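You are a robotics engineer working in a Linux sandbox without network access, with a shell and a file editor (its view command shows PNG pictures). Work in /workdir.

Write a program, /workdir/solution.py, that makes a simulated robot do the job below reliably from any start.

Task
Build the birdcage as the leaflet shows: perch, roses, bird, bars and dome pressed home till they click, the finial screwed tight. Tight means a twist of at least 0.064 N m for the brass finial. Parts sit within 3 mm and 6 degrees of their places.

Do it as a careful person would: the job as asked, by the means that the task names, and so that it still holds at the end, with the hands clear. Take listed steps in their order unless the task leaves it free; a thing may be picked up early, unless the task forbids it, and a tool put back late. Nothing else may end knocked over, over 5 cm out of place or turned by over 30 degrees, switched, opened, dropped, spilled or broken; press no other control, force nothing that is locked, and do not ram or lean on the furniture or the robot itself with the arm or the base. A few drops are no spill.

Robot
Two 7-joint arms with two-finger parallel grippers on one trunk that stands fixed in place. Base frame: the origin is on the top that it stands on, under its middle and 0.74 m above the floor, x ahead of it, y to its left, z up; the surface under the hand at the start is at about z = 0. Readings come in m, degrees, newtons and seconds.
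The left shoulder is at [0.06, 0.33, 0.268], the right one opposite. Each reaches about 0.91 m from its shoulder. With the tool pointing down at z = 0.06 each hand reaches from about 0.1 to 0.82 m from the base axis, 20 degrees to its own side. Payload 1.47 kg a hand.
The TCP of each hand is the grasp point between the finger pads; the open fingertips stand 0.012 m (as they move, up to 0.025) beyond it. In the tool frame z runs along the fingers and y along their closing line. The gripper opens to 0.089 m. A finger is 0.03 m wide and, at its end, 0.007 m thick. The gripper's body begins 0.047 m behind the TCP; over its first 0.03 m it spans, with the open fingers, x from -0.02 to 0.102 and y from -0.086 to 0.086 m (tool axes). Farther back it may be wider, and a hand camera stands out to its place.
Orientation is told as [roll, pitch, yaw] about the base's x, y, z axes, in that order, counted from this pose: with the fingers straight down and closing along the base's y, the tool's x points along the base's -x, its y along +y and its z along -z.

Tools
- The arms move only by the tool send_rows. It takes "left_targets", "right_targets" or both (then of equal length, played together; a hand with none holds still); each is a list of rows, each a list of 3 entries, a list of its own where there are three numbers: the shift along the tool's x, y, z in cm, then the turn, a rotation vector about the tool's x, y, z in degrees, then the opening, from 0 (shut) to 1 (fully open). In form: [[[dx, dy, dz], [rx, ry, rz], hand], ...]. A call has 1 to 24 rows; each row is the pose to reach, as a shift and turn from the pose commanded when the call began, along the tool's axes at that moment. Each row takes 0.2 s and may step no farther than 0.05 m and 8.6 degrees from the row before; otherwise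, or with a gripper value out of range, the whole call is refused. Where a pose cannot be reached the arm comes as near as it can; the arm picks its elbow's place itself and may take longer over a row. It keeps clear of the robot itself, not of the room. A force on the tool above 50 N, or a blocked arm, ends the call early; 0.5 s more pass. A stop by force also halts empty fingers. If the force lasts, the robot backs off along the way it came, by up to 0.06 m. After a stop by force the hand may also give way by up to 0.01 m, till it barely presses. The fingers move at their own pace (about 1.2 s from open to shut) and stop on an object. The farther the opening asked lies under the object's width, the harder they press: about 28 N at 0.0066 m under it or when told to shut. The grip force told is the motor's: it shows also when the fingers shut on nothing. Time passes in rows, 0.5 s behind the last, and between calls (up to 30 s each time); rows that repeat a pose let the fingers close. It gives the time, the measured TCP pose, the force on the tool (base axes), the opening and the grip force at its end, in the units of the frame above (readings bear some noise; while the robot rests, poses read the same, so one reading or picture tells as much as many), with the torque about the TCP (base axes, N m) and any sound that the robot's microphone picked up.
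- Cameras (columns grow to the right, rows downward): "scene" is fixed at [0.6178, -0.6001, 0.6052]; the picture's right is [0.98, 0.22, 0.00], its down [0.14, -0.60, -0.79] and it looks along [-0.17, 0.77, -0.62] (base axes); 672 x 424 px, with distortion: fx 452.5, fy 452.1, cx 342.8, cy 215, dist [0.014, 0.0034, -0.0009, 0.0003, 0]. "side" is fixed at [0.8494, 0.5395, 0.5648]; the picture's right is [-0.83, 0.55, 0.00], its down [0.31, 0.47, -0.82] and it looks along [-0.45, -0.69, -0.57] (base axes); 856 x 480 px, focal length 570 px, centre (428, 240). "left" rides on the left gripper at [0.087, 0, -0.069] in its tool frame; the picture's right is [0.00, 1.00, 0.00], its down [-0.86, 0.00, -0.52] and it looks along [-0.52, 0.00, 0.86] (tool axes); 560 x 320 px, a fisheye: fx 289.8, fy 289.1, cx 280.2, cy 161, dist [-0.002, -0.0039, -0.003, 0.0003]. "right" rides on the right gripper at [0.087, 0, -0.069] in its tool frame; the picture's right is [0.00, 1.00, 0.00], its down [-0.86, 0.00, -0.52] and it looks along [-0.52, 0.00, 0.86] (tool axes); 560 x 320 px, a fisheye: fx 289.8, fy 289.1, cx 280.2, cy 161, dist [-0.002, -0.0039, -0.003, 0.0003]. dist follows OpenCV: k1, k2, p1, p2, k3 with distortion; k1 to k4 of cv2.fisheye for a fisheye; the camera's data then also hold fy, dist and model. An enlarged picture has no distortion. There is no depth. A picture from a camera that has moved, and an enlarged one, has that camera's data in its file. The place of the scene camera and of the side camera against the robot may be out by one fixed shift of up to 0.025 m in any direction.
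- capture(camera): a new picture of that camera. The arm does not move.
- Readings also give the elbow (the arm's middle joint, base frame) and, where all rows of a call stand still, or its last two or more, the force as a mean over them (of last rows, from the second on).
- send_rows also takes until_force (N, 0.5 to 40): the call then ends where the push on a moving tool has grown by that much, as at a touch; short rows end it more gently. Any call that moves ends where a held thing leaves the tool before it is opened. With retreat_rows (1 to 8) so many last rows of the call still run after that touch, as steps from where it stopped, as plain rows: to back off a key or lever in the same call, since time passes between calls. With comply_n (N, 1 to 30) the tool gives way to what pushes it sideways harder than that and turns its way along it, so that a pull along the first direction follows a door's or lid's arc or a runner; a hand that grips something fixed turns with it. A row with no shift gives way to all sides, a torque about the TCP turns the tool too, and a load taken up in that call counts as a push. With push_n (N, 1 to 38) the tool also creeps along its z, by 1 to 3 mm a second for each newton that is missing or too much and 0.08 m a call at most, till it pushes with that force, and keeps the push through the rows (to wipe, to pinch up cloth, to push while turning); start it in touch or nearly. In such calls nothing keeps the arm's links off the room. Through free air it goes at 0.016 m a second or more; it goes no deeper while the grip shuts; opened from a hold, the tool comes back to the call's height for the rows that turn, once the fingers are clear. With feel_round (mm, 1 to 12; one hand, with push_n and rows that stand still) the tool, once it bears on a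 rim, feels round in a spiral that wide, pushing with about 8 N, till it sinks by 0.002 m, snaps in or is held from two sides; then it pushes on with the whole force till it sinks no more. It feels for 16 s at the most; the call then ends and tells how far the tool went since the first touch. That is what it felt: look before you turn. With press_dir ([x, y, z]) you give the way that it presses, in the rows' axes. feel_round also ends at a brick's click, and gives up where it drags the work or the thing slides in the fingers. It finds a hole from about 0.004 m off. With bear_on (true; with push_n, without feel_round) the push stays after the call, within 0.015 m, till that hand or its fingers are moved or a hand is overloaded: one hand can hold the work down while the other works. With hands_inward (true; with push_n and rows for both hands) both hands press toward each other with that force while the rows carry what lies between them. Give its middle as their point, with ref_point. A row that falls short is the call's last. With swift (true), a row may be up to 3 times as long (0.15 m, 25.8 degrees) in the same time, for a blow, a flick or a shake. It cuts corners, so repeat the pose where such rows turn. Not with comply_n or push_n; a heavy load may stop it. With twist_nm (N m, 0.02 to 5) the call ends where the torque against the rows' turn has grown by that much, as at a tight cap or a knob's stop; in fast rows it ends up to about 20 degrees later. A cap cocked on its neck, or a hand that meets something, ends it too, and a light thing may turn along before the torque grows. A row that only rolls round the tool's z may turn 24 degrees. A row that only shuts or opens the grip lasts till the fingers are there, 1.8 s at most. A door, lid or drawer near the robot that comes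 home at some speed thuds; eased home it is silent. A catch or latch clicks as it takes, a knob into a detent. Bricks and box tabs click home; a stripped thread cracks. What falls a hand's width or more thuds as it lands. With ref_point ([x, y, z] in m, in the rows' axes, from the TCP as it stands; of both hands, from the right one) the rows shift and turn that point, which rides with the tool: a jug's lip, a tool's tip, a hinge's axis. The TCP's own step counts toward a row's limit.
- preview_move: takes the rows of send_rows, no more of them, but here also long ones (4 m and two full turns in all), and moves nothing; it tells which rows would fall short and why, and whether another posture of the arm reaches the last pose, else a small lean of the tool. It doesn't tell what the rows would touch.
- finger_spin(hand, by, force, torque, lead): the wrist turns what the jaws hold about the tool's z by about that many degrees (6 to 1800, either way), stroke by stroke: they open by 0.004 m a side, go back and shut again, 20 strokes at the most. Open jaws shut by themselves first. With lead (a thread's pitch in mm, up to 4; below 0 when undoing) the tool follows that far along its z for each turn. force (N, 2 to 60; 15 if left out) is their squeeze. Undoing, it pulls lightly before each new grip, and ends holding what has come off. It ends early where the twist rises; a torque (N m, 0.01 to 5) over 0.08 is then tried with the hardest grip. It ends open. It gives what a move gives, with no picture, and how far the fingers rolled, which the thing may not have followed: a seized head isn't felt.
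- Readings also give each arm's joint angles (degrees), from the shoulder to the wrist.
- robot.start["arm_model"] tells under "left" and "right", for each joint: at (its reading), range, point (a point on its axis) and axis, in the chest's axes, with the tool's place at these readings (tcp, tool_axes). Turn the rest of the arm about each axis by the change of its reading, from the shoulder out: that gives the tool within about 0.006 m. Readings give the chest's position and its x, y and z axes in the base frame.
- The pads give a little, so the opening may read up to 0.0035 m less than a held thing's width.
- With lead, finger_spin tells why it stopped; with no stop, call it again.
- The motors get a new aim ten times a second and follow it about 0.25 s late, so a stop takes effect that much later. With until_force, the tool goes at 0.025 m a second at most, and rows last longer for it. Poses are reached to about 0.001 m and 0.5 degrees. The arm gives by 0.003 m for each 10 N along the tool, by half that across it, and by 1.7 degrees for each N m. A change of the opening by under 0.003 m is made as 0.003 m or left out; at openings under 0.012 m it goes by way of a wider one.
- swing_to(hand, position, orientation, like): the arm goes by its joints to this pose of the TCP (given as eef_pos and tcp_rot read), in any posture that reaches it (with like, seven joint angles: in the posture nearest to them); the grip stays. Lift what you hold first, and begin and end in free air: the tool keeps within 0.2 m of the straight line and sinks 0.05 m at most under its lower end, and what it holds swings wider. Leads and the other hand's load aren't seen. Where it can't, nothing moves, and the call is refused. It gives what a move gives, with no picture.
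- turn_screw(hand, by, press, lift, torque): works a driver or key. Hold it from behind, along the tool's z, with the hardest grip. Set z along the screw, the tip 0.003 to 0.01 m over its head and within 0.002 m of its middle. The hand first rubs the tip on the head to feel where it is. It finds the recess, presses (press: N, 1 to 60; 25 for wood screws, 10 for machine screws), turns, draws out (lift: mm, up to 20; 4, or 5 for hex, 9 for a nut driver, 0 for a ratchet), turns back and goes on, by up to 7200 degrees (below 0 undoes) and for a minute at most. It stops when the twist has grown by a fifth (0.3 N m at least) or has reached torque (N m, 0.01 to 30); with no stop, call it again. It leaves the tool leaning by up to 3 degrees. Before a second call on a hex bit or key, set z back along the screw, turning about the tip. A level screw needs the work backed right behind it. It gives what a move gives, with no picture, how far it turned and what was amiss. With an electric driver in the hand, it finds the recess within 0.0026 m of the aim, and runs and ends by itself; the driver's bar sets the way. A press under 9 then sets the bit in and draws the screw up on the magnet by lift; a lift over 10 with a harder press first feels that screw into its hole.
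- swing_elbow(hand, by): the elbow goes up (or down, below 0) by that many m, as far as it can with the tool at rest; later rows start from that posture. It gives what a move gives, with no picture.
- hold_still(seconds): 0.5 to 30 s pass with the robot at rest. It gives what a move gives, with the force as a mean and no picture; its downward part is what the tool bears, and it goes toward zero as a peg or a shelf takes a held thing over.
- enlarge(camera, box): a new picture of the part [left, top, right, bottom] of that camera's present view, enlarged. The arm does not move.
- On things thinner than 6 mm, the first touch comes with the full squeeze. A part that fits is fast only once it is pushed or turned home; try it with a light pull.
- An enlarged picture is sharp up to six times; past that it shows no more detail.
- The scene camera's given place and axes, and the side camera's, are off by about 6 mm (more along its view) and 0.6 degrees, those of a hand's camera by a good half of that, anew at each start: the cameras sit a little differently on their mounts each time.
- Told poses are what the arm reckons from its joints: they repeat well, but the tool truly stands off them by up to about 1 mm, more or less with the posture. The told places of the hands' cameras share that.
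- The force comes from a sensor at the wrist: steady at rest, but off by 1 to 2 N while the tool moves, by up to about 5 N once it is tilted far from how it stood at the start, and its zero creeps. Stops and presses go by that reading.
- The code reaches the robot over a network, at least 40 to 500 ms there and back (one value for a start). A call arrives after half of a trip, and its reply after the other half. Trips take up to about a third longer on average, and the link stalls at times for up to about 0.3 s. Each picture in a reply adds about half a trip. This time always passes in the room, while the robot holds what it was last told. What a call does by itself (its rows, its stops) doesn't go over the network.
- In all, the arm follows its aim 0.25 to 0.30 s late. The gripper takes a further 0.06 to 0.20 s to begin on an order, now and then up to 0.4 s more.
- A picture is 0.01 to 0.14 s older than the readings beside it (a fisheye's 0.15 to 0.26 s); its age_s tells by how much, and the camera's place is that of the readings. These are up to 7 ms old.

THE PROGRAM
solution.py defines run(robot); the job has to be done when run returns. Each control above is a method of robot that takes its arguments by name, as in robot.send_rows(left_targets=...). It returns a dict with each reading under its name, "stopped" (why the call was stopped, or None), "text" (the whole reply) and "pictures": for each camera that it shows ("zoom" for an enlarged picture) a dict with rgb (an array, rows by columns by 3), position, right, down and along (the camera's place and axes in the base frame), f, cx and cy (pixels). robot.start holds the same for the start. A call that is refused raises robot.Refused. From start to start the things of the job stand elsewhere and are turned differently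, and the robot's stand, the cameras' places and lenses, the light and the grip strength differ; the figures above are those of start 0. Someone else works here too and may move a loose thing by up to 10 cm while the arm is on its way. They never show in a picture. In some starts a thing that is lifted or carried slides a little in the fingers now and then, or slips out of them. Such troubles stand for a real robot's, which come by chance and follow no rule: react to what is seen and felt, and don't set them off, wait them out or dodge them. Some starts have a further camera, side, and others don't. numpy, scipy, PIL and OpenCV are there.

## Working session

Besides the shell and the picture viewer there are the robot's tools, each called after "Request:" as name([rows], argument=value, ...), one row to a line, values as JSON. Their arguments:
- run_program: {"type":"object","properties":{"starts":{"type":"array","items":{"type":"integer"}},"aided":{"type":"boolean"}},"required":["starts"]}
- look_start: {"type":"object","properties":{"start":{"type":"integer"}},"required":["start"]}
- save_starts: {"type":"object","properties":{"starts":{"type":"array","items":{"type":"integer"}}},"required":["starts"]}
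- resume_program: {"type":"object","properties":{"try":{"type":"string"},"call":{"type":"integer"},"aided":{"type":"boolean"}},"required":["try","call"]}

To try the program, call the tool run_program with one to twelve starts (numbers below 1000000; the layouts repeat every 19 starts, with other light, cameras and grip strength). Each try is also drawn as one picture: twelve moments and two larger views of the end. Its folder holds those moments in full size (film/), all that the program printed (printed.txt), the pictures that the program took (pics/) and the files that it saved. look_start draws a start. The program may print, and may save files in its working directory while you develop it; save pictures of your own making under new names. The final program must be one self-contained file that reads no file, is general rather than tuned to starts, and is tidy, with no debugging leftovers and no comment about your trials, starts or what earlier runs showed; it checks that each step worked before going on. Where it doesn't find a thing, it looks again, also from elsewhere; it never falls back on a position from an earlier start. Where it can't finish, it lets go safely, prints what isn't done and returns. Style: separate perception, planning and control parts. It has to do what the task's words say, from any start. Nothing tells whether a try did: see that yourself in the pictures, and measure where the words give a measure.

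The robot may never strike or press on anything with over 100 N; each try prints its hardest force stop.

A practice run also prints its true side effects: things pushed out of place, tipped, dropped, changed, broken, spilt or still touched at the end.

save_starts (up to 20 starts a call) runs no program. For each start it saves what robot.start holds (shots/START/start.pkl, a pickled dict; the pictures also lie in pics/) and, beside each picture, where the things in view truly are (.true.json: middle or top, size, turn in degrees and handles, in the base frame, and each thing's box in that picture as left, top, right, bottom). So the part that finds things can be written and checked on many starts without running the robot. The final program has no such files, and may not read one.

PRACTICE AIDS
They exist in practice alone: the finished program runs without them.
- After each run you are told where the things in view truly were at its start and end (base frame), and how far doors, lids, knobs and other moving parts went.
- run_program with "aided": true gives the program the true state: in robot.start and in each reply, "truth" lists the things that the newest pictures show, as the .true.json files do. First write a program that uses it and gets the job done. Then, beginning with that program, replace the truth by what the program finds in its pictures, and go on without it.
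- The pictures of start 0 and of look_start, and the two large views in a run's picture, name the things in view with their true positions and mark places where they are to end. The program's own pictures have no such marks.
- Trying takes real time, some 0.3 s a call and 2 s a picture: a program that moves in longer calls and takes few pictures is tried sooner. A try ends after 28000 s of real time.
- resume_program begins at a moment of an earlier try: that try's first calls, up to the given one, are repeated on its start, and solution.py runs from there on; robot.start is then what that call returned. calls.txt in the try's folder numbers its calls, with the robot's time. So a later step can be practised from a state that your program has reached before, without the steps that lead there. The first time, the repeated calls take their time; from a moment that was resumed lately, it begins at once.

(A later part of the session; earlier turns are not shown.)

```bash
cd /workdir && cat src/c_vision.py
```

```text
# ======================================================================================================
# Perception, part 1: pictures, and fitting the outline of a shape to the edges in them
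# ======================================================================================================

DIRECTIONS = 12       # edge directions told apart when searching
CLEAR_EDGE = 2.0      # change of colour per pixel from which on an edge counts in full
COLOURS = (           # log(red / green) and log(blue / green), less those of the pink board
    ('pink', 0, 0), ('pink', 0.09, -0.01), ('mint', -0.35, -0.08), ('mint', -0.33, -0.03), ('white', -0.22, -0.05),
    ('white', -0.13, -0.09), ('blue', -0.44, 0.09), ('mauve', -0.07, 0.22), ('mauve', 0.1, 0.14), ('mauve', 0.1, 0.35),
    ('wood', -0.07, -0.28), ('wood', 0.04, -0.38), ('brass', 0, -0.8))


def hues(rgb):
    logs = np.log(cv2.GaussianBlur(rgb.astype(np.float32), (0, 0), 0.8) + 4)
    return logs[..., ::2] - logs[..., 1:2]


def board_hue(rgb):
    """The hue that a camera gives to the pink board, which stands for its colour cast."""
    seen = hues(rgb).reshape(-1, 2)
    pinkish = np.all(np.abs(seen - (0.3, -0.02)) < (0.17, 0.14), axis=1)
    return np.median(seen[pinkish], axis=0) if pinkish.sum() > 500 else np.array([0.29, -0.03])


class Picture:
    """The colours and the edges of one picture, and the lens that took it."""

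    def __init__(self, data, cast):
        lab = cv2.cvtColor(data['rgb'].astype(np.float32) / 255, cv2.COLOR_RGB2Lab)
        self.size = np.array(lab.shape[1::-1])
        self.focal = np.array([data['f'], data.get('fy', data['f'])])
        self.centre = np.array([data['cx'], data['cy']])
        self.fisheye = np.array(data['dist']) if data.get('model') == 'fisheye' else None
        self.smooth = cv2.GaussianBlur(lab * np.float32([1, 2, 2]), (0, 0), 0.9)
        red, blue = np.moveaxis(hues(data['rgb']) - np.float32(cast), 2, 0)
        self._colours = np.argmin([(red - colour[1]) ** 2 + (blue - colour[2]) ** 2 for colour in COLOURS], axis=0)
        self._edges = {}

    def coloured(self, name):
        return np.array([colour[0] == name for colour in COLOURS])[self._colours]

    def blob(self, colour, blur):
        """This picture with nothing in it but the blurred patches of one colour."""
        blob = copy.copy(self)
        mask = cv2.morphologyEx(self.coloured(colour).astype(np.float32), cv2.MORPH_CLOSE, np.ones((int(2 * blur) | 1,) * 2))
        blob.smooth = np.dstack([cv2.GaussianBlur(mask, (0, 0), blur) * np.float32(15 * blur)] * 3)
        blob._edges = {}
        return blob

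    def bent(self, angle):
        return angle * np.polyval(np.r_[self.fisheye[::-1], 1], angle ** 2)

    def project(self, points):
        if self.fisheye is None:
            flat = points[:, :2] / np.maximum(points[:, 2:], MM)
        else:
            across = np.maximum(np.hypot(points[:, 0], points[:, 1]), 1e-9)
            flat = points[:, :2] * (self.bent(np.minimum(np.arctan2(across, points[:, 2]), 1.4)) / across)[:, None]
        return flat * self.focal + self.centre

    def rays(self, pixels):
        flat = (pixels - self.centre) / self.focal
        if self.fisheye is not None:
            angle = seen = np.maximum(np.linalg.norm(flat, axis=1), 1e-9)
            for _ in range(4):
                angle = angle + seen - self.bent(angle)
            flat = flat * (np.tan(angle) / seen)[:, None]
        return np.column_stack([flat, np.ones(len(flat))])

    def contains(self, pixels, margin=2):
        return np.all((pixels >= margin) & (pixels < self.size - margin - 1), axis=-1)

    def edges(self, cell):
        """For each direction, how clear an edge across it lies in each cell of so many pixels."""
        if cell not in self._edges:
            dx, dy = (cv2.Sobel(self.smooth, -1, *order, scale=1 / 8) for order in ((1, 0), (0, 1)))
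            xx, xy, yy = (cv2.blur((a * b).sum(2), (3, 3)) for a, b in ((dx, dx), (dx, dy), (dy, dy)))
            strength = np.sqrt(np.abs(xx + yy)) + 1e-6
            cosine, sine = (xx - yy) / strength ** 2, 2 * xy / strength ** 2
            maps = []
            for angle in np.arange(DIRECTIONS) * 2 * np.pi / DIRECTIONS:
                agrees = np.clip(3 * (cosine * np.float32(np.cos(angle)) + sine * np.float32(np.sin(angle))) - 1.6, 0, 1)
                clear = agrees * strength ** 2 / (strength ** 2 + CLEAR_EDGE ** 2)
                maps.append(cv2.blur(clear, (cell | 1, cell | 1))[::cell, ::cell])
            self._edges[cell] = np.array(maps)
        return self._edges[cell]


@dataclass
class View:
    """A picture, the pose of its camera, and a mask of what stands in front of the things looked for."""
    picture: Picture
    camera: np.ndarray
    hidden: np.ndarray

    def project(self, points):
        return self.picture.project(carry(inverse(self.camera), np.atleast_2d(points)))

    def on_level(self, pixels, height):
        rays = self.picture.rays(np.atleast_2d(pixels)) @ self.camera[:3, :3].T
        return self.camera[:3, 3] + rays * ((height - self.camera[2, 3]) / rays[:, 2])[:, None]

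    def pixel_size(self, point):
        return np.linalg.norm(point - self.camera[:3, 3]) / self.picture.focal[0]

    def shows(self, pixels):
        return self.picture.contains(pixels) & (looked_up(self.hidden, pixels) == 0)

    def fit_for(self, kind, point):
        """This view as it serves to fit a kind at a point: a rose's ragged petals are blurred into one patch."""
        return replace(self, picture=self.picture.blob(kind.colour, 2 * MM / self.pixel_size(point))) if kind is rose else self

    def relative_to(self, frame):
        return replace(self, camera=inverse(frame) @ self.camera)

    def silhouette(self, solids, place):
        mask = np.zeros(self.hidden.shape, np.uint8)
        for solid in solids:
            local = carry(inverse(self.camera) @ place, solid)
            local = local[local[:, 2] > 5 * MM]
            if len(local) > 2:
                hull = cv2.convexHull(np.clip(self.picture.project(local), -9000, 9000).astype(np.float32))
                cv2.fillConvexPoly(mask, np.round(hull * 16).astype(np.int32), 1, shift=4)
        return mask

    def behind(self, solids, place, margin=1.5 * MM):
        """This view, with these solids added to what hides."""
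        width = 2 * int(margin / self.pixel_size(place[:3, 3]) + 1.5) + 1
        return replace(self, hidden=self.hidden | cv2.dilate(self.silhouette(solids, place), np.ones((width, width))))


def looked_up(image, pixels):
    columns, rows = np.moveaxis(np.clip(np.round(pixels).astype(int), 0, np.array(image.shape[1::-1]) - 1), -1, 0)
    return image[rows, columns]


def sampled(image, pixels):
    return cv2.remap(image, pixels.astype(np.float32), None, cv2.INTER_LINEAR, borderMode=cv2.BORDER_REPLICATE)


def along_polygon(points, pixels, spacing):
    """Evenly spaced places on a closed polygon: their points in space, their pixels and their normals."""
    sides = np.roll(pixels, -1, 0) - pixels
    lengths = np.linalg.norm(sides, axis=1) + 1e-9
    ends = np.cumsum(lengths)
    places = np.arange(spacing / 2, ends[-1], spacing)
    side = np.searchsorted(ends, places)
    share = (1 - (ends[side] - places) / lengths[side])[:, None]
    return (points[side] + share * (np.roll(points, -1, 0) - points)[side], pixels[side] + share * sides[side],
            sides[side, ::-1] * (1, -1) / lengths[side, None])


def border(solids, local, view, spacing):
    """The curve round the silhouette of solids that have this pose in the camera's frame."""
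    covered, borders = np.zeros(view.hidden.shape, np.uint8), []
    for solid in solids:
        pixels = np.clip(view.picture.project(carry(local, solid)), -2000, 2000)
        hull = cv2.convexHull(pixels.astype(np.float32), returnPoints=False)[:, 0]
        cv2.fillConvexPoly(covered, np.round(pixels[hull] * 16).astype(np.int32), 1, shift=4)
        borders.append(along_polygon(solid[hull], pixels[hull], spacing))
    return chosen(joined(borders), lambda _, pixels, normals: looked_up(covered, pixels + 2 * normals) == 0)


def outline(shape, place, view):
    """The visible curves of a shape, each as points in its own frame, their pixels and their normals."""
    local = inverse(view.camera) @ place
    spacing = max(2.0, 0.5 * MM / view.pixel_size(carry(place, shape.middle)))
    curves = []
    for centre, radii in shape.rings:
        if inverse(local)[2, 3] > centre[2]:
            circles = [circle(radius, 0, 48 if radius < 20 * MM else 128) + centre for radius in radii]
            curves.append(joined([along_polygon(points, view.picture.project(carry(local, points)), spacing)
                                  for points in circles]))
    if not (curves and shape.known_by_rings):
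        curves.append(border(shape.solids, local, view, spacing))
    return [chosen(curve, lambda points, pixels, _: view.shows(pixels) & (points[:, 2] < shape.outlined_up_to))
            for curve in curves]


def joined(curves):
    return tuple(map(np.vstack, zip(*curves)))


def chosen(curve, test):
    keep = test(*curve)
    return tuple(column[keep] for column in curve)


def best_shift(view, pixels, normals, reach, pixel_size):
    """The shift in the picture, up to reach, that lays most of an outline on edges, and how much it lays."""
    cell = int(np.clip(0.6 * MM / pixel_size, 1, 4))
    maps = view.picture.edges(cell)
    every = max(1, len(pixels) // 200)
    steps = np.arange(-int(reach / pixel_size / cell + 1), int(reach / pixel_size / cell + 1) + 1)
    direction = np.round(np.arctan2(normals[::every, 1], normals[::every, 0]) / np.pi * DIRECTIONS).astype(int)
    cells = np.round(pixels[::every] / cell).astype(int)
    columns = np.clip(cells[:, 0, None, None] + steps[None, None, :], 0, maps.shape[2] - 1)
    rows = np.clip(cells[:, 1, None, None] + steps[None, :, None], 0, maps.shape[1] - 1)
    scores = maps[direction[:, None, None] % DIRECTIONS, rows, columns].mean(0)
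    row, column = np.unravel_index(np.argmax(scores), scores.shape)
    return steps[[column, row]] * cell, scores[row, column]


def nearest_edges(view, pixels, normals, reach):
    """How far along each normal the clearest near edge lies (pixels), and how clear it is (0 to 1)."""
    steps = np.arange(-int(2 * reach) - 3, int(2 * reach) + 4) / 2
    across = pixels[:, None] + steps[:, None] * normals[:, None]
    sideways = (normals[:, ::-1] * (1, -1))[:, None]
    left, middle, right = (sampled(view.picture.smooth, across + side * sideways) for side in (-1.5, 0, 1.5))
    profile = (left + middle + right) / 3
    change = np.linalg.norm(profile[:, 2:] - profile[:, :-2], axis=2)
    askew = np.linalg.norm(left - right, axis=2)[:, 1:-1] / 3
    inner = change[:, 1:-1]
    peaks = (inner >= change[:, :-2]) & (inner > change[:, 2:])
    worth = np.maximum(inner - askew[:, 1:-1], 0) * peaks
    best = np.argmax(np.sqrt(worth) * np.exp(-0.5 * (steps[2:-2] / reach) ** 2), axis=1)
    index = np.arange(len(best))
    before, peak, after = (change[index, best + step] for step in range(3))
    offset = steps[2:-2][best] + np.clip(0.25 * (after - before) / np.maximum(2 * peak - before - after, 1e-6), -0.5, 0.5)
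    worth = worth[index, best]
    return offset, worth ** 2 / (worth ** 2 + CLEAR_EDGE ** 2)


def spread(shift, tilt):
    """How far a pose may be off: shifts in mm and turns in degrees, each one number or one per axis."""
    return np.r_[np.broadcast_to(shift, 3) * MM, np.radians(np.broadcast_to(tilt, 3))]


FIXED = spread(1e-3, 1e-3)


@dataclass
class Fit:
    place: np.ndarray
    score: float                  # the share of the visible outline that lies on edges
    last_score: float             # that share in the last of the views
    camera_error: np.ndarray      # a correction that all the cameras share, in their own axes


def fit(shape, guess, views, leeway, reach=4 * MM, pivot=None, camera_leeway=FIXED):
    """The pose near the guess at which the shape's outline lies best on the edges of all the views."""
    pivot = carry(guess, shape.middle) if pivot is None else pivot
    scale = np.r_[leeway, camera_leeway]
    free = np.flatnonzero(scale > np.r_[FIXED, FIXED])
    state = np.zeros(12)

    def placed(state):
        values = state * scale
        return twisted(guess, values[:6], pivot), twisted(np.eye(4), values[6:], ORIGIN)

    def misses(state, matches):
        place, error = placed(state)
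        return np.concatenate([
            ((view.picture.project(carry(inverse(view.camera @ error) @ place, points)) - pixels) * normals).sum(1) / noise
            for view, points, pixels, normals, _, noise in matches])

    def matched(stage):
        place, error = placed(state)
        for view in views:
            seen, size = replace(view, camera=view.camera @ error), view.pixel_size(pivot)
            curves = outline(shape, place, seen)
            for points, pixels, normals in curves if stage == 'by curve' else [joined(curves)]:
                if len(points) < 10:
                    continue
                if stage in ('as a whole', 'by curve'):
                    shift, _ = best_shift(seen, pixels, normals, reach if stage == 'as a whole' else 2.5 * MM, size)
                    yield view, points, pixels + shift, normals, np.ones(len(points)), max(MM / size, 2)
                else:
                    width = max(stage / size, 1.5)
                    offsets, clear = nearest_edges(seen, pixels, normals, width)
                    yield view, points, pixels + offsets[:, None] * normals, normals, clear, width / 2

    for stage in ['as a whole', 'by curve' if shape.known_by_rings else 1.5 * MM, MM, 0.7 * MM, 0.5 * MM, 0.35 * MM]:
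        matches = list(matched(stage))
        if not matches:
            return Fit(guess, 0.0, 0.0, np.eye(4))
        clear = np.concatenate([match[4] for match in matches])
        for step in range(3):
            miss = misses(state, matches)
            if step == 0:
                slopes = np.column_stack([misses(state + 1e-3 * np.eye(12)[i], matches) - miss for i in free]) / 1e-3
            weights = 0.2 * clear / (1 if step == 0 and isinstance(stage, str) else 1 + miss ** 2) ** 2
            state[free] -= np.linalg.solve(slopes.T @ (slopes * weights[:, None]) + np.eye(len(free)),
                                           slopes.T @ (weights * miss) + state[free])
    on_edges = clear * (np.abs(misses(state, matches)) < 2)
    in_last = on_edges[-len(matches[-1][1]):].mean() if matches[-1][0] is views[-1] else 0.0
    place, error = placed(state)
    return Fit(place, on_edges.mean(), in_last, error)
```

```bash
cd /workdir && cat src/d_finding.py
```

```text
# ======================================================================================================
# Perception, part 2: finding the things on the table
# ======================================================================================================

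CELL = 2 * MM
TABLE = np.array([[0.18, -0.62], [0.66, 0.62]])      # the corners of the area that is searched
SEEN, SURE = 0.17, 0.35                              # scores from which on a thing is taken to be there


def area_round(point, radius):
    return np.array([point[:2] - radius, point[:2] + radius])


def cells_of(area):
    return np.stack(np.meshgrid(*(np.arange(low, high, CELL) for low, high in area.T), indexing='ij'), axis=-1)


def ground_map(views, colour, cells, height):
    """For each cell at this height, the share of the views that show this colour there; steep views count most."""
    points = np.insert(cells.reshape(-1, 2), 2, height, axis=1)
    coloured, seen = 0, 1e-9
    for view in views:
        pixels, rays = view.project(points), view.camera[:3, 3] - points
        weight = view.shows(pixels) * (rays[:, 2] ** 2 / (rays ** 2).sum(1)) ** 4
        coloured, seen = coloured + weight * looked_up(view.picture.coloured(colour), pixels), seen + weight
    return (coloured / seen).reshape(cells.shape[:2]).astype(np.float32)


def largest_patch(views, colour, area, height):
    """The places in the largest patch of this colour, with its gaps closed and its thin parts left out."""
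    cells = cells_of(area)
    mask = (ground_map(views, colour, cells, height) > 0.5).astype(np.uint8)
    for operation in (cv2.MORPH_CLOSE, cv2.MORPH_OPEN):
        mask = cv2.morphologyEx(mask, operation, np.ones((7, 7)))
    count, labels, sizes, _ = cv2.connectedComponentsWithStats(mask)
    return cells[labels == (1 + np.argmax(sizes[1:, cv2.CC_STAT_AREA]) if count > 1 else -1)]


def resting(kind, up, lift):
    """A pose in which the kind rests on a surface at height 0, with its middle over the origin."""
    rotation = axes(up, X + Z / 100).T
    middle, lowest = rotation @ kind.shape.middle, (kind.shape.cloud @ rotation[2]).min()
    return pose(rotation, (-middle[0], -middle[1], lift * MM - lowest))


def attitudes(kind):
    return [pose(turn(Z, angle)) @ resting(kind, up, lift) for up, lift in kind.rests
            for angle in np.arange(0, (kind.period or 1) if abs(up[2]) == 1 else 360, 7.5)]


def footprint(shape, place):
    """A filter for ground maps that gives 1 where the shape's plan is filled and all round it is empty."""
    half = int(shape.radius / CELL) + 5
    plan = np.zeros((2 * half + 1, 2 * half + 1), np.uint8)
    for solid in shape.solids:
        hull = cv2.convexHull((carry(place, solid)[:, 1::-1] / CELL + half).astype(np.float32))
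        cv2.fillConvexPoly(plan, np.round(hull * 16).astype(np.int32), 1, shift=4)
    margin = cv2.dilate(plan, np.ones((7, 7))) - cv2.dilate(plan, np.ones((3, 3)))
    return (plan / plan.sum() - 0.6 * margin / margin.sum()).astype(np.float32)


def colour_share(kind, place, views):
    """How much of what the views show of the kind's silhouette has the kind's colour."""
    masks = [view.silhouette(kind.shape.solids, place) > view.hidden for view in views]
    return (sum(view.picture.coloured(kind.colour)[mask].sum() for view, mask in zip(views, masks))
            / max(sum(mask.sum() for mask in masks), 1))


def edge_share(shape, place, view, reach):
    _, pixels, normals = joined(outline(shape, place, view))
    size = view.pixel_size(carry(place, shape.middle))
    return best_shift(view, pixels, normals, reach, size)[1] if len(pixels) >= 10 else 0.0


def leeway_of(kind, place):
    """How far a resting thing may be off a guess; one that stands upright hardly leans."""
    height, tilt = (0.3, 0.2) if kind in (plinth, stand) else (1, 0.5 if place[2, 2] > 0.999 else 5)
    return spread((5, 5, height), (tilt, tilt, 6))


def sharpest(views, points):
    """For each place of a camera, the view that shows these points best."""
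    best = {}
    for view in sorted(views, key=lambda view: -view.pixel_size(points[0])):
        share, place = view.picture.contains(view.project(points)).mean(), tuple(np.round(view.camera[:3, 3], 2))
        if share > (0.9 if place in best else 0.4):
            best[place] = view
    return list(best.values())


def distinct(things):
    """The things that fit well enough, best first, and each only once."""
    kept = []
    for thing in sorted(things, key=lambda thing: -thing.score):
        if thing.score > SEEN and all(np.linalg.norm(thing.middle - other.middle) > 0.015 for other in kept):
            kept.append(thing)
    return kept


def fit_held(load, views):
    """Fits a thing in the fingers to views from all round it: first as a whole, then by the peg that has to enter."""
    shape, peg = load.kind.shape, -load.kind.peg / 2 * Z
    first = fit(shape.foot() if load.kind is rose else shape, load.place, views, spread(3, 5), 8 * MM,
                camera_leeway=spread(1, 0.1))
    if load.kind is finial:
        return first
    views = [replace(view, camera=view.camera @ first.camera_error) for view in views]
    return fit(shape.foot(), first.place, views, spread(1, 0.3), 1.5 * MM, carry(first.place, peg), spread(0.3, 0.01))


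class Scene:
    """What is known of the table: the board, the leaflet, the loose things and what is built so far."""

    def __init__(self):
        self.table_edge = TABLE[1, 0]
        self.board = pose(), np.zeros(2)      # its pose, and half its size
        self.leaflet = 0, 0, 0                # the x of its foot, and its least and greatest y
        self.known = False                    # whether the things are still thought to be where they were seen
        self.loose = []
        self.plinth = None
        self.built = []                       # the fitted things, with their places told in the plinth's frame

    def cage(self):
        if self.plinth is None:
            return []
        return [self.plinth] + [Thing(thing.kind, self.plinth.place @ thing.place) for thing in self.built]

    def things(self, *besides):
        """All the things but these things and those of these kinds."""
        return [thing for thing in self.cage() + self.loose if thing not in besides and thing.kind not in besides]

    def of_kind(self, kind):
        return [thing for thing in self.loose if thing.kind is kind]

    def beyond_board(self, spots):
        """How far outside the board's edge these places (x, y) lie."""
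        place, half = self.board
        return (np.abs((spots - place[:2, 3]) @ place[:2, :2]) - half).max(-1)

    def surface(self, spots):
        return BOARD_HEIGHT * (self.beyond_board(spots) < 0)

    def unsunk(self, kind, place):
        """This pose, raised if the kind would reach below the surface there."""
        cloud = carry(place, kind.shape.cloud)
        return shifted(place, max(self.surface(cloud.mean(0)[:2]) - cloud[:, 2].min(), 0) * Z)

    def behind_leaflet(self, spots, margin=0.0):
        """How far behind the leaflet's foot these places (x, y) lie; 0 before it and beside it."""
        foot, low, high = self.leaflet
        return np.maximum(foot - spots[..., 0], 0) * (spots[..., 1] > low - margin) * (spots[..., 1] < high + margin)

    def screened(self, view, point, others):
        """The view, with those of the other things hidden that may stand between the camera and this point."""
        for thing in others:
            towards, own = point - view.camera[:3, 3], thing.middle - view.camera[:3, 3]
            if (np.linalg.norm(np.cross(own, unit(towards))) < thing.kind.shape.radius + 0.07
                    and thing.cloud[:, 2].max() > point[2] + 2 * MM):
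                view = view.behind(thing.kind.shape.solids, thing.place, 0.5 * MM)
        return view

    def read_fixtures(self, views):
        mint, pink = largest_patch(views, 'mint', TABLE, 0), largest_patch(views, 'pink', TABLE, BOARD_HEIGHT)
        if len(mint):
            self.table_edge = np.percentile(mint[:, 0], 99.5)
        if len(pink):
            centre, size, angle = cv2.minAreaRect(pink.astype(np.float32))
            self.board = pose(turn(Z, angle), (*centre, 0)), np.array(size) / 2 + 7 * MM
        white = largest_patch(views, 'white', np.array([[TABLE[0, 0], -0.45], [0.32, 0.45]]), 0)
        if len(white):
            foot = np.percentile(white[:, 0], 99)
            self.leaflet = foot + CELL, *np.percentile(white[np.abs(white[:, 0] - foot + 0.01) < 0.006, 1], (0, 100))

    def misleading(self, colour, cells):
        """Where the floor, the leaflet or the board's rim may have this colour."""
        wrong = self.behind_leaflet(cells, 0.05) > 0.012
        if colour in ('wood', 'brass', 'white'):
            wrong |= cells[..., 0] > self.table_edge - 0.012
        if colour == 'white':
            wrong |= (self.behind_leaflet(cells - (0.012, 0)) > 0) | (np.abs(self.beyond_board(cells) + 0.005) < 0.01)
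        return wrong

    def candidates(self, kind, views, area, most):
        """Groups of poses: one group for each of the spots where the colours best suit the kind."""
        places, cells = attitudes(kind), cells_of(area)
        height = BOARD_HEIGHT + (17 if kind.colour == 'mint' else 9) * MM
        share = ground_map(views, kind.colour, cells, height) * ~self.misleading(kind.colour, cells)
        suits = np.array([cv2.filter2D(share, -1, footprint(kind.shape, place), borderType=cv2.BORDER_CONSTANT)
                          for place in places], np.float16)
        best, apart = suits.max(0), int(0.9 * kind.shape.radius / CELL) + 2
        for _ in range(most):
            peak = np.array(np.unravel_index(np.argmax(best), best.shape))
            if best[tuple(peak)] < 0.25:
                return
            low, high = np.maximum(peak - 4, 0), peak + 5
            near = suits[:, low[0]:high[0], low[1]:high[1]]
            group = []
            for index in np.argsort(-near.max((1, 2)))[:48]:
                spot = area[0] + CELL * (low + np.unravel_index(np.argmax(near[index]), near.shape[1:]))
                group.append(shifted(places[index], (*spot, self.surface(spot))))
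            yield group
            low = np.maximum(peak - apart, 0)
            best[low[0]:peak[0] + apart, low[1]:peak[1] + apart] = 0

    def best_fit(self, kind, places, views, others):
        """The thing of this kind, fitted from the likeliest of these poses, that the views bear out best."""
        middle = carry(places[0], kind.shape.middle)
        views = [self.screened(view, middle, others) for view in sharpest(views, carry(places[0], kind.shape.cloud))]
        views.sort(key=lambda view: view.pixel_size(middle) * (1 if view.shows(view.project(middle))[0] else 3))
        views = [view.fit_for(kind, middle) for view in views[:3]]
        if not views:
            return Thing(kind, places[0])
        if len(places) > 3:
            places = sorted(places, key=lambda place: -sum(edge_share(kind.shape, place, view, 8 * MM)
                                                           for view in views[:2]))
            places = places[:3] + [place for place in places[3:] if place[2, 2] > 0.99][:1]

        def fitted(place, reach):
            result = fit(kind.shape, place, views, leeway_of(kind, place), reach)
            return Thing(kind, result.place, result.score * (0.75 if kind is rose and place[2, 2] < 0.98 else 1))

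        best = max((fitted(place, 8 * MM) for place in places), key=lambda thing: thing.score)
        best = max(best, fitted(best.place, 2 * MM), key=lambda thing: thing.score)
        return Thing(kind, self.unsunk(kind, best.place), best.score * colour_share(kind, best.place, views))

    def find(self, kind, views, area, wanted, others, guesses=(), enough=SURE):
        """Up to so many things of this kind that the views show in the area, besides the other things."""
        found = distinct([self.best_fit(kind, [guess], views, others) for guess in guesses])
        sure = [thing for thing in found if thing.score > enough]
        if len(sure) < wanted:
            free = views
            for thing in others + sure:
                if thing.kind.colour == kind.colour:
                    free = [view.behind(thing.kind.shape.solids, thing.place) for view in free]
            groups = self.candidates(kind, free, area, wanted - len(sure) + 2)
            found = distinct(found + [self.best_fit(kind, group, views, others + sure) for group in groups])
        return found[:wanted]

    def read_things(self, views, missing):
        """Finds the stands and the loose parts anew; missing tells how many of each kind are to be found."""
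        stands = self.find(stand, views, TABLE, stand.count, self.cage())
        seats = [pose(position=thing.place[:3, 3]) for thing in stands]
        self.loose = []
        for kind in (ring, dome, bird, rose, finial, perch, bar):
            if missing[kind]:
                self.loose += self.find(kind, views, TABLE, missing[kind], self.things(),
                                        seats if kind in (perch, bar) else ())
        lying = [thing.cloud for thing in self.of_kind(perch) + self.of_kind(finial) if abs(thing.place[2, 2]) < 0.9]
        self.loose += [thing for thing in stands
                       if all(np.linalg.norm(cloud.mean(0) - thing.middle) > np.linalg.norm(cloud.std(0)) for cloud in lying)]

    def read_plinth(self, views):
        found = self.find(plinth, views, TABLE, 1, [], [self.plinth.place] if self.plinth else ())
        if found:
            self.plinth = found[0]
        return bool(found)

    def find_again(self, thing, view):
        """Looks for a loose thing round its place in a close view, and tells whether it is there."""
        found = self.find(thing.kind, [view], area_round(thing.middle, 0.03), 1, self.things(thing), [thing.place], 0.6)
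        if found:
            thing.place, thing.score = found[0].place, found[0].score
        return bool(found)

    def refit(self, thing, views):
        """Sets a loose thing's place by close views, and tells whether the last of them bears that out."""
        views = [self.screened(view, thing.middle, self.things(thing)).fit_for(thing.kind, thing.middle) for view in views]
        result = fit(thing.kind.shape, thing.place, views[-3:], leeway_of(thing.kind, thing.place), 4 * MM)
        if result.last_score > 0.3:
            thing.place = self.unsunk(thing.kind, result.place)
        return result.last_score > 0.3

    def refit_cage(self, views, seat):
        """Sets the plinth's place by close views, and tells whether they bear that out."""
        for thing in self.things(plinth):
            if np.linalg.norm(thing.middle - self.plinth.middle) < 0.2:
                views = [view.behind(thing.kind.shape.solids, thing.place) for view in views]
        result = fit(PLINTH, self.plinth.place, views, spread((4, 4, 1), (0.2, 0.2, 4)), 8 * MM)
        self.plinth.score = result.score
        if result.score > 0.6:
            self.plinth.place = result.place
        return result.score > 0.6
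```

```bash
cd /workdir && cat src/e_planning.py
```

```text
# ======================================================================================================
# Planning, part 1: the arms, the room they have, and the ways to hold each part
# ======================================================================================================

NO_WAY = float('inf')
GOOD_ENOUGH = 0.25        # a search doesn't go on for a saving as small as this
STAND_OFF = 45 * MM       # a hand comes in straight along its fingers from this far
EASY_POSTURES = np.radians([(50, 0, -25, 100, 0, 75, 0), (80, 0, -55, 100, 0, 75, 0), (20, 0, 5, 100, 0, 75, 0)])
LINK_RADIUS = 0.05
REARMOST = -0.13          # the x behind which no link goes: the robot stands with its back to a wall


class Arm:
    """The kinematics of one arm; side is 1 for the left one and -1 for the right one."""

    def __init__(self, model, chest, side):
        self.side = side
        self.zero = np.radians(model['at'])
        self.low, self.high = np.radians(model['range']).T + np.radians([[6], [-6]])
        self.points, self.axes = carry(chest, model['point']), np.array(model['axis']) @ chest[:3, :3].T
        self.tool = chest @ pose(axes(model['tool_axes'][2], np.array(model['tool_axes'][0])), model['tcp'])
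        self.shoulder = self.points[1]

    def forward(self, joints):
        """The tool's pose, and a point on each joint's axis and that axis."""
        rotation, shift, points, directions = np.eye(3), ORIGIN, np.zeros((7, 3)), np.zeros((7, 3))
        for index, turned in enumerate(joints - self.zero):
            points[index], directions[index] = rotation @ self.points[index] + shift, rotation @ self.axes[index]
            rotation = rotation @ cv2.Rodrigues(self.axes[index] * turned)[0]
            shift = points[index] - rotation @ self.points[index]
        return pose(rotation, shift) @ self.tool, points, directions

    def solve(self, tool, joints, wrap=False):
        """Joint angles near the given ones that reach this pose, or None; with wrap the wrist may roll right round."""
        for _ in range(40):
            reached, points, directions = self.forward(joints)
            error = twist_to(reached, tool) * (1, 1, 1, 0.3, 0.3, 0.3)
            size = np.linalg.norm(error)
            if size < 0.3 * MM:
                return joints if self.low[6] <= joints[6] <= self.high[6] else None
            slopes = np.vstack([np.cross(directions, reached[:3, 3] - points).T, 0.3 * directions.T])
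            joints = joints + slopes.T @ np.linalg.solve(slopes @ slopes.T + 1e-4 * np.eye(6), error * min(1, 0.15 / size))
            roll = (joints[6] + np.pi) % (2 * np.pi) - np.pi if wrap else joints[6]
            joints = np.r_[np.clip(joints, self.low, self.high)[:6], roll]
        return None

    def rolled_towards(self, tool, joints):
        """These joint angles, with the last one set to bring the tool's x axis nearest to that of the pose."""
        wanted = self.forward(joints)[0][:3, :3].T @ tool[:3, 0]
        sense = np.sign(self.axes[6] @ self.tool[:3, 2])
        return np.r_[joints[:6], joints[6] + sense * np.radians(bearing(wanted))]

    def balls(self, joints):
        """The centres of balls that together make up the arm's links."""
        tool, points, directions = self.forward(joints)
        shoulder, wrist = points[1] - self.side * 0.085 * directions[1], points[5] + self.side * 0.045 * directions[5]
        corners = [shoulder, points[3], wrist, points[5], backed(tool, 0.2)[:3, 3]]
        return np.vstack([np.linspace(a, b, count) for a, b, count in zip(corners, corners[1:], (6, 6, 2, 3))])

    def strain(self, joints):
        room = np.minimum(joints - self.low, self.high - joints)
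        return 0.3 * np.sum((joints - EASY_POSTURES[0]) ** 2 * (1, 1, 1, 1, 1, 1, 0.1)) + np.sum(np.maximum(0.3 - room, 0)) * 5


def box_gap(opening, points, most=0.03):
    """The least distance, up to most, between the gripper and points that are told in the tool's frame."""
    points = np.column_stack([points[:, 0], np.abs(points[:, 1]), points[:, 2]])
    for low, high in np.delete(gripper_boxes(opening), np.s_[4:8], axis=0):
        near = points[(points[:, 2] > low[2] - most) & (points[:, 2] < high[2] + most) & (points[:, 1] < high[1] + most)]
        outside = np.maximum(np.maximum(low - near, near - high), 0)
        most = min(most, np.sqrt(np.einsum('ij,ij->i', outside, outside).min(initial=1)))
    return most


def crowding(gap, wanted=12 * MM):
    """The cost of passing this near to something."""
    return max(wanted / gap - 1, 0) if gap > wanted / 16 else NO_WAY


class Room:
    """What a hand has to keep clear of: the surfaces, the leaflet, the things and further points."""

    def __init__(self, scene, besides=(), further=()):
        self.scene = scene
        foot, low, high = scene.leaflet
        leaflet = block((0, low, 0), (0, high, LEAFLET_HEIGHT), 6 * MM)
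        leaflet[:, 0] = foot - leaflet[:, 2] / LEAFLET_SLOPE
        clouds = [thing.cloud for thing in scene.things(*besides)]
        self.cloud = thinned(np.vstack([leaflet, *clouds, *further]), 2.5 * MM)
        self.tree = cKDTree(self.cloud)

    def height(self, points):
        """How far the lowest of these points is above the table or the board."""
        return np.min(points[:, 2] - self.scene.surface(points[:, :2]))

    def floor_gap(self, tool, opening):
        return self.height(carry(tool, np.vstack(gripper_solids(opening))))

    def gripper_gap(self, tool, opening):
        local = carry(inverse(tool), self.cloud)
        return box_gap(opening, local[(local[:, 2] < 0.06) & (np.abs(local[:, 1]) < 0.12) & (np.abs(local[:, 0]) < 0.15)])

    def squeeze(self, tool, *openings):
        """The cost of the tightness in which a gripper comes in to a pose and works there with these openings."""
        if min(self.floor_gap(tool, opening) for opening in openings) < 1.2 * MM:
            return NO_WAY
        cost = crowding(self.gripper_gap(tool, max(openings)))
        for distance in (0.02, STAND_OFF) if cost < NO_WAY else ():
            cost = max(cost, crowding(self.gripper_gap(backed(tool, distance), max(openings))))
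        return cost

    def gap(self, points, most=0.1):
        return min(self.tree.query(points, distance_upper_bound=most)[0].min(), most)

    def links_gap(self, arm, joints):
        balls = arm.balls(joints)
        return min(self.gap(balls), self.height(balls), balls[:, 0].min() - REARMOST) - LINK_RADIUS

    def sight_cost(self, point, camera):
        """The cost of the things that stand in the way of looking at a point."""
        way = np.linspace(point, camera, 40)
        return 3 * max(0.0, 1 - self.gap(way[way[:, 2] > point[2] + 0.018]) / 0.012)


@dataclass(frozen=True, eq=False)
class Grasp:
    tool: np.ndarray      # the tool's pose in the frame of the part
    width: float
    cost: float
    fits: bool            # whether the part can be fitted when it is held so


def pinches(point, approach, closing, width, overlaps, offsets=(0,), cost=0.0, fits=False):
    """Grasps with the fingertips so many mm past a point and the fingers' middle so many mm beside it.

    The first overlap and the first offset are the best ones. The camera may be on either side.
    """
    approach = unit(approach)
    across = unit(np.cross(closing, approach))
    for (i, overlap), (j, offset), side in itertools.product(enumerate(overlaps), enumerate(offsets), (1, -1)):
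        centre = (np.array(point) + overlap * approach + offset * across) * MM - fingertips(width * MM) * approach
        yield Grasp(pose(axes(approach, side * across), centre), width * MM, cost + 0.5 * i + 0.4 * j, fits)


def leaning(point, width, overlaps, offsets, leans, cost=0.0):
    """Grasps across a part's z axis from its +x side, leaning by these angles towards its top."""
    return [grasp for lean in leans
            for grasp in pinches(point, turn(Y, -lean) @ -X, Y, width, overlaps, offsets, cost + abs(lean) / 40)]


def rolled(grasps, angles):
    return [replace(grasp, tool=pose(turn(Z, angle)) @ grasp.tool) for grasp in grasps for angle in angles]


TAIL = turn(Y, -32)
GRASPS = {
    perch: [*pinches((0, 0, 37), -Z, Y, 14, (14,), (0, 6), fits=True),
            *leaning((0, 0, 1.4), 18, (6, 3.5), (-6, 0, -11), (0, 20, -20)),
            *leaning((0, 0, -5), 8, (6, 4), (-12,), (0,), cost=2)],
    rose: [*pinches((0, 0, 6), -Z, Y, 31.7, (4,), (0, 4, 7, 10), fits=True),
           *pinches((0, 0, -6), Z, Y, 3.8, (4,), cost=1), *leaning((0, 0, -6), 3.8, (4,), (-12.5,), (0,), cost=2)],
    bird: [*pinches((3, 0, 14.5), -Z, Y, 22, (5.5,), (0, -6, 6), fits=True),
           *rolled(leaning((0, 0, -5), 3.8, (7, 4), (-12.3,), (0,)), range(0, 360, 15)),
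           *(grasp for side in (1, -1) for lean in (0, 20, -20) for grasp in pinches(
               (20, 0, 20) + 6 * TAIL[:, 0], TAIL @ turn(Z, lean) @ (side * Y), side * TAIL[:, 2], 4, (5,), (-12.5,), 3))],
    bar: [*pinches((0, 0, 96), -Z, Y, 12, (10,), fits=True),
          *leaning((0, 0, 48), 6, (3.5,), (0, -12, 12, -22), (0,))],
    ring: [*pinches((50.6, 0, 4.5), -Z, X, 19.8, (3.5,), fits=True)],
    dome: [*pinches((0, 0, 56), -Z, Y, 22, (5,), (0, 6), fits=True)],
    finial: [*pinches((0, 0, 7.5), -Z, Y, 24, (4.5, 3), (0, 3), fits=True),
             *leaning((0, 0, 7.5), 24, (4,), (0, 8, -8), range(-75, 76, 15))],
}

# How the fingertips press on a part that is in its seat: their pose in its frame and their opening.
PRESSES = {
    perch: [*pinches((0, 0, 41), -Z, Y, 0, (0,))],
    rose: [*pinches((0, 0, 13), -Z, Y, 4, (0,))],
    bird: [*pinches((2.5, 0, 23.2), -Z, X, 0, (0,))],
    bar: [*pinches((0, 0, 100), -Z, Y, 5.9, (0,))],
    ring: [*pinches((52, 0, 9), -Z, X, 0, (0,))],
    dome: [*pinches((0, 0, 62), -Z, Y, 8, (0,))],
}


# ======================================================================================================
# Planning, part 2: choosing hands, grasps, places and routes
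# ======================================================================================================

@dataclass
class Pick:
    hand: 'Hand'
    grasp: Grasp
    tool: np.ndarray
    opening: float        # of the fingers while they come in


def cheapest(options, *further):
    """The least cost among (cost, option) pairs and its option, or None. Further costs are added as they are needed."""
    queue = [(cost, index, 0, option) for index, (cost, option) in enumerate(options) if cost < NO_WAY]
    heapq.heapify(queue)
    while queue:
        cost, index, done, option = heapq.heappop(queue)
        if done == len(further):
            return cost + done * GOOD_ENOUGH, option
        cost += further[done](option) - GOOD_ENOUGH
        if cost < NO_WAY:
            heapq.heappush(queue, (cost, index, done + 1, option))
    return NO_WAY, None


def tilt_cost(tool):
    return (angle_between(tool[:3, 2], -Z) / 30) ** 2


def camera_aimed(hand, point, distance, along, fingers):
    """The tool pose at which a hand's camera looks along a direction at a point, with the fingers to one side."""
    down = axes(along, fingers)[:, 0]
    return pose(axes(along, np.cross(down, along)), point - distance * unit(along)) @ inverse(hand.eye)


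@functools.lru_cache(maxsize=None)
def meeting_spots(side):
    """Costs and poses for a handover: z points from the giver to the taker, x halfway between their fingers."""
    return [(5 * height + (abs(yaw) + abs(lean)) / 60, pose(turn(Z, yaw) @ turn(Y, lean) @ axes(-side * Y, -Z), (0.46, 0, height)))
            for height, yaw, lean in itertools.product((0.1, 0.17, 0.28), (0, 30, -30), (0, -25))]


class Planner:
    def __init__(self, scene, hands):
        self.scene, self.hands = scene, hands

    def other(self, hand):
        return self.hands[self.hands[0] is hand]

    def room_for(self, hand, besides=()):
        """The room that a hand has, with the other one where it now is."""
        other = self.other(hand)
        links = other.arm.balls(other.joints)[6:, None] + ellipsoid(ORIGIN, LINK_RADIUS, count=60)
        further = [links.reshape(-1, 3), carry(other.pose, np.vstack(gripper_solids(other.opening)))]
        if other.load:
            further.append(carry(other.pose, other.load.cloud))
        return Room(self.scene, besides, further)

    def posture(self, hand, tool, room):
        """The cost of reaching a pose and the joint angles for it."""
        best = NO_WAY, None
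        for easy in EASY_POSTURES:
            joints = hand.arm.solve(tool, hand.arm.rolled_towards(tool, easy), wrap=True)
            if joints is not None:
                cramp = crowding(room.links_gap(hand.arm, joints), 15 * MM)
                best = min(best, (hand.arm.strain(joints) + cramp, joints), key=lambda pair: pair[0])
                if cramp == 0:
                    break
        return best

    def stance(self, hand, tool, room, watched=None):
        """The cost of the posture in which a hand comes in to a pose, with a point in sight."""
        strain, joints = self.posture(hand, backed(tool, STAND_OFF), room)
        if joints is None or hand.arm.solve(tool, joints) is None:
            return NO_WAY
        return strain + (0 if watched is None else room.sight_cost(watched, (backed(tool, STAND_OFF) @ hand.eye)[:3, 3]))

    def viewpoint(self, hand, thing, unlike=None):
        """A pose from which a hand's camera sees a thing well, from another side than from the pose unlike."""
        room, point = Room(self.scene, [thing]), thing.middle
        options = [(2 * rise + (0 if unlike is None else 3 * max(0, heading(yaw) @ -unlike[:3, 0] - 0.2)),
                    fingers_down((*point[:2], thing.cloud[:, 2].max() + rise), yaw))
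                   for rise in (0.11, 0.16, 0.23) for yaw in range(0, 360, 30)]
        return cheapest(options, lambda tool: room.sight_cost(point, (tool @ hand.eye)[:3, 3]),
                        lambda tool: crowding(room.gripper_gap(tool, hand.opening), 0.03),
                        lambda tool: self.posture(hand, tool, room)[0])[1]

    def seating(self, hand, kind, grip, goal, opening):
        """The cost of fitting a part that has the pose grip in a hand, and the tool's pose for it."""
        room, tools = Room(self.scene, [plinth]), [place @ inverse(grip) for place in kind.alike(goal)]
        return cheapest([(tilt_cost(tool), tool) for tool in tools], lambda tool: room.squeeze(tool, opening),
                        lambda tool: self.stance(hand, tool, room, goal[:3, 3]))

    def pressing(self, hand, kind, goal):
        """The pose and the opening with which a hand presses on a part in its seat."""
        room = Room(self.scene, [plinth, bar] if kind is ring else [plinth])
        options = [(0, replace(press, tool=place @ press.tool)) for place in kind.alike(goal) for press in PRESSES[kind]]
        return cheapest(options, lambda press: room.squeeze(press.tool, press.width + 4 * MM),
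                        lambda press: self.stance(hand, press.tool, room))[1]

    def picking(self, thing, sequel):
        """The least cost of picking a thing up and going on from there, and the Pick for it."""
        room, options = Room(self.scene, [thing]), []
        for place, grasp in itertools.product(thing.kind.alike(thing.place), GRASPS[thing.kind]):
            tool = place @ grasp.tool
            if tool[2, 2] < -0.3:
                cost = grasp.cost + tilt_cost(tool) + 8 * tool[2, 1] ** 2 + (0 if grasp.fits else 12)
                options += [(cost + extra + max(0, -8 * hand.arm.side * tool[1, 3]),
                             Pick(hand, grasp, tool, round(grasp.width + 2 * slack * MM, 4)))
                            for hand in self.hands for slack, extra in ((6, 0), (4, 0.5), (2.5, 1.5))]
        return cheapest(options, lambda pick: room.squeeze(pick.tool, pick.grasp.width, pick.opening),
                        lambda pick: self.stance(pick.hand, pick.tool, room, thing.middle),
                        lambda pick: sequel(pick.hand, pick.grasp))

    def sequel(self, kind, goal):
        """A function that tells the cost of getting a part to its goal once a hand holds it by a grasp."""
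        @functools.lru_cache(maxsize=None)
        def cost_of(hand, grasp):
            grip = inverse(grasp.tool)
            if grasp.fits:
                return self.seating(hand, kind, grip, goal, grasp.width + 6 * MM)[0]
            cost = self.handover(hand, kind, grip, grasp.width)[0] / 3
            return cost if cost < NO_WAY else 20 + self.setting_down(hand, kind, grip, grasp.width)[0]

        return cost_of

    def choosing(self, kind, sequel):
        """Of the loose things of a kind, the one that is easiest to take, and the Pick for it."""
        picks = [(*self.picking(thing, sequel), thing) for thing in self.scene.of_kind(kind)]
        _, pick, thing = min(picks, key=lambda option: option[0] - 5 * option[2].score, default=(NO_WAY, None, None))
        return thing, pick

    def still_good(self, pick, tool, thing):
        """Whether a Pick can be made with the tool at this pose in place of the planned one."""
        return (np.linalg.norm(twist_to(pick.tool, tool) / spread(6, 6)) < 1
                and Room(self.scene, [thing]).squeeze(tool, pick.grasp.width, pick.opening) < NO_WAY)

    def sighting(self, hand, tool):
        """Two poses from which a hand's camera sees the cage from different sides, the last being the given one."""
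        room = Room(self.scene)
        pivot = pose(position=carry(tool, hand.load.place[:3, 3]))
        options = [(abs(abs(roll) - 90) / 30 + 30 * lift, shifted(pivot, lift * Z) @ pose(turn(Z, roll)) @ inverse(pivot) @ tool)
                   for roll in (90, -90, 60, -60, 120, -120) for lift in (0, 0.03, 0.07)]
        _, other = cheapest(options, lambda post: crowding(self.gap_at(hand, post, room), 0.02) + self.posture(hand, post, room)[0])
        return [other, tool]

    def handover(self, giver, kind, grip, opening):
        """The cost of handing a part over, and the giver's pose for it and the other hand's Pick."""
        taker, room, options = self.other(giver), Room(self.scene), []
        giver_cloud = np.vstack(gripper_solids(opening))
        for place, grasp in itertools.product(kind.alike(grip, 45), [grasp for grasp in GRASPS[kind] if grasp.fits]):
            local, spread_to = place @ grasp.tool, round(grasp.width + 12 * MM, 4)
            cramp = crowding(box_gap(spread_to, carry(inverse(local), giver_cloud), 6 * MM), 6 * MM)
            if cramp < NO_WAY:
                meeting = inverse(pose(axes(Z - local[:3, 2], Z + local[:3, 2] + X / 100), place[:3, 3]))
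                for cost, spot in meeting_spots(giver.arm.side):
                    options.append((grasp.cost + cramp + cost, (spot @ meeting, Pick(taker, grasp, spot @ meeting @ local, spread_to))))
        return cheapest(options, lambda option: crowding(room.gap(carry(option[0] @ grip, kind.shape.cloud)), 0.03),
                        lambda option: room.squeeze(option[0], opening + 12 * MM) + room.squeeze(option[1].tool, option[1].opening),
                        lambda option: self.stance(giver, option[0], room) + self.stance(taker, option[1].tool, room))

    def free_spots(self, room, count=3):
        """The places on the board that lie farthest from everything."""
        spots = cells_of(TABLE)[::5, ::5].reshape(-1, 2)
        spots = spots[(self.scene.beyond_board(spots) < -0.04) & (np.abs(spots[:, 1]) < 0.3)]
        free = room.tree.query(np.insert(spots, 2, 0.03, axis=1))[0] + 0.1 * spots[:, 0]
        for _ in range(count):
            spot = spots[np.argmax(free)]
            free[np.linalg.norm(spots - spot, axis=1) < 0.08] = 0
            yield np.r_[spot, BOARD_HEIGHT]

    def setting_down(self, hand, kind, grip, opening, besides=()):
        """The cost of setting a part down in a free spot, as nearly upright as may be, and its pose there."""
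        room, options = Room(self.scene, besides), []
        for spot, (up, lift) in itertools.product(self.free_spots(room), kind.rests):
            rest = resting(kind, up, 0)
            for place in kind.alike(rest) if lift == 0 else ():
                for yaw in range(0, 360, 30) if (place @ inverse(grip))[2, 2] < -0.3 and abs(up[2]) < 1 else (0,):
                    there = pose(turn(Z, yaw), spot) @ place
                    options.append((angle_between(up, Z) / 5 + tilt_cost(there @ inverse(grip)), there))
        return cheapest(options, lambda place: room.squeeze(place @ inverse(grip), opening, opening + 8 * MM),
                        lambda place: self.stance(hand, place @ inverse(grip), room))

    def gauging(self, hand):
        """Three poses in which a hand shows the foot of its load to the other one's camera, and that hand's pose."""
        room, watcher, side = Room(self.scene), self.other(hand), hand.arm.side
        foot = carry(hand.load.place, -hand.load.kind.peg / 2 * Z)
        options = []
        for x, y, height, yaw in itertools.product((0.47, 0.52, 0.42), (0, 0.08, -0.08), (0.09, 0.15, 0.24, 0.3), (0, 20, -20)):
            point, lean = np.array([x, y, height]), turn(Z, yaw) @ turn(X, -25 * side)
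            shown = [pose(lean @ turn(Z, side * roll) @ FINGERS_DOWN, point) @ pose(position=-foot[2] * Z) for roll in (40, 140, 240)]
            options.append((4 * height + 3 * abs(y) + abs(yaw) / 60,
                            (point, shown, camera_aimed(watcher, point, 0.2, lean @ (side * Y), Z))))

        def view_cost(option):
            point, along = option[0], (option[2] @ watcher.eye)[:3, 2]
            behind = np.linspace(point - 0.2 * along, point + along * (point[2] - BOARD_HEIGHT) / -along[2], 50)
            return min(crowding(room.gap(behind), 0.025), 2) + crowding(room.gap(point[None]), 0.04)

        def poses(option):
            return [(watcher, option[2])] + [(hand, tool) for tool in option[1]]

        return cheapest(options, view_cost,
                        lambda option: sum(crowding(room.gripper_gap(tool, who.opening), 0.025) for who, tool in poses(option)),
                        lambda option: sum(self.posture(who, tool, room)[0] for who, tool in poses(option)) / 2)[1]

    def gap_at(self, hand, tool, room):
        """The least gap round a hand and its load at a pose."""
        gaps = [room.gripper_gap(tool, hand.opening), room.floor_gap(tool, hand.opening)]
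        if hand.load:
            cloud = carry(tool, hand.load.cloud)
            gaps += [room.gap(cloud, 0.03), room.height(cloud)]
        return min(gaps)

    def passable(self, hand, start, end, room):
        """Whether the arm, the gripper and the load keep clear of everything on the way between two postures."""
        count = int(np.abs((end - start) * (3, 3, 3, 3, 2, 2, 1)).max() / 0.1) + 2
        return all(self.gap_at(hand, hand.arm.forward(joints)[0], room) > 15 * MM and room.links_gap(hand.arm, joints) > MM
                   for joints in np.linspace(start, end, count))

    def lifts(self, hand, tool, room):
        """The heights above a pose to and from which a hand can go straight."""
        least = min(self.gap_at(hand, tool, room), 8 * MM) - MM
        free = itertools.takewhile(lambda lift: self.gap_at(hand, shifted(tool, lift * Z), room) > least,
                                   np.arange(17) * 15 * MM)
        return list(free)[::3]

    def routes(self, hand, tool):
        """Ways to a pose, shortest first: a pose straight above the hand, one above the aim, and a posture for that."""
        room, here = self.room_for(hand), hand.aim
        starts = {rise: hand.arm.solve(shifted(here, rise * Z), hand.joints) for rise in self.lifts(hand, here, room)}
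        ends = {drop: self.posture(hand, shifted(tool, drop * Z), room)[1] for drop in self.lifts(hand, tool, room)}
        for rise, drop in sorted(itertools.product(starts, ends), key=sum):
            start, end = starts[rise], ends[drop]
            if start is not None and end is not None and self.passable(hand, start, end, room):
                yield shifted(here, rise * Z), shifted(tool, drop * Z), end
```

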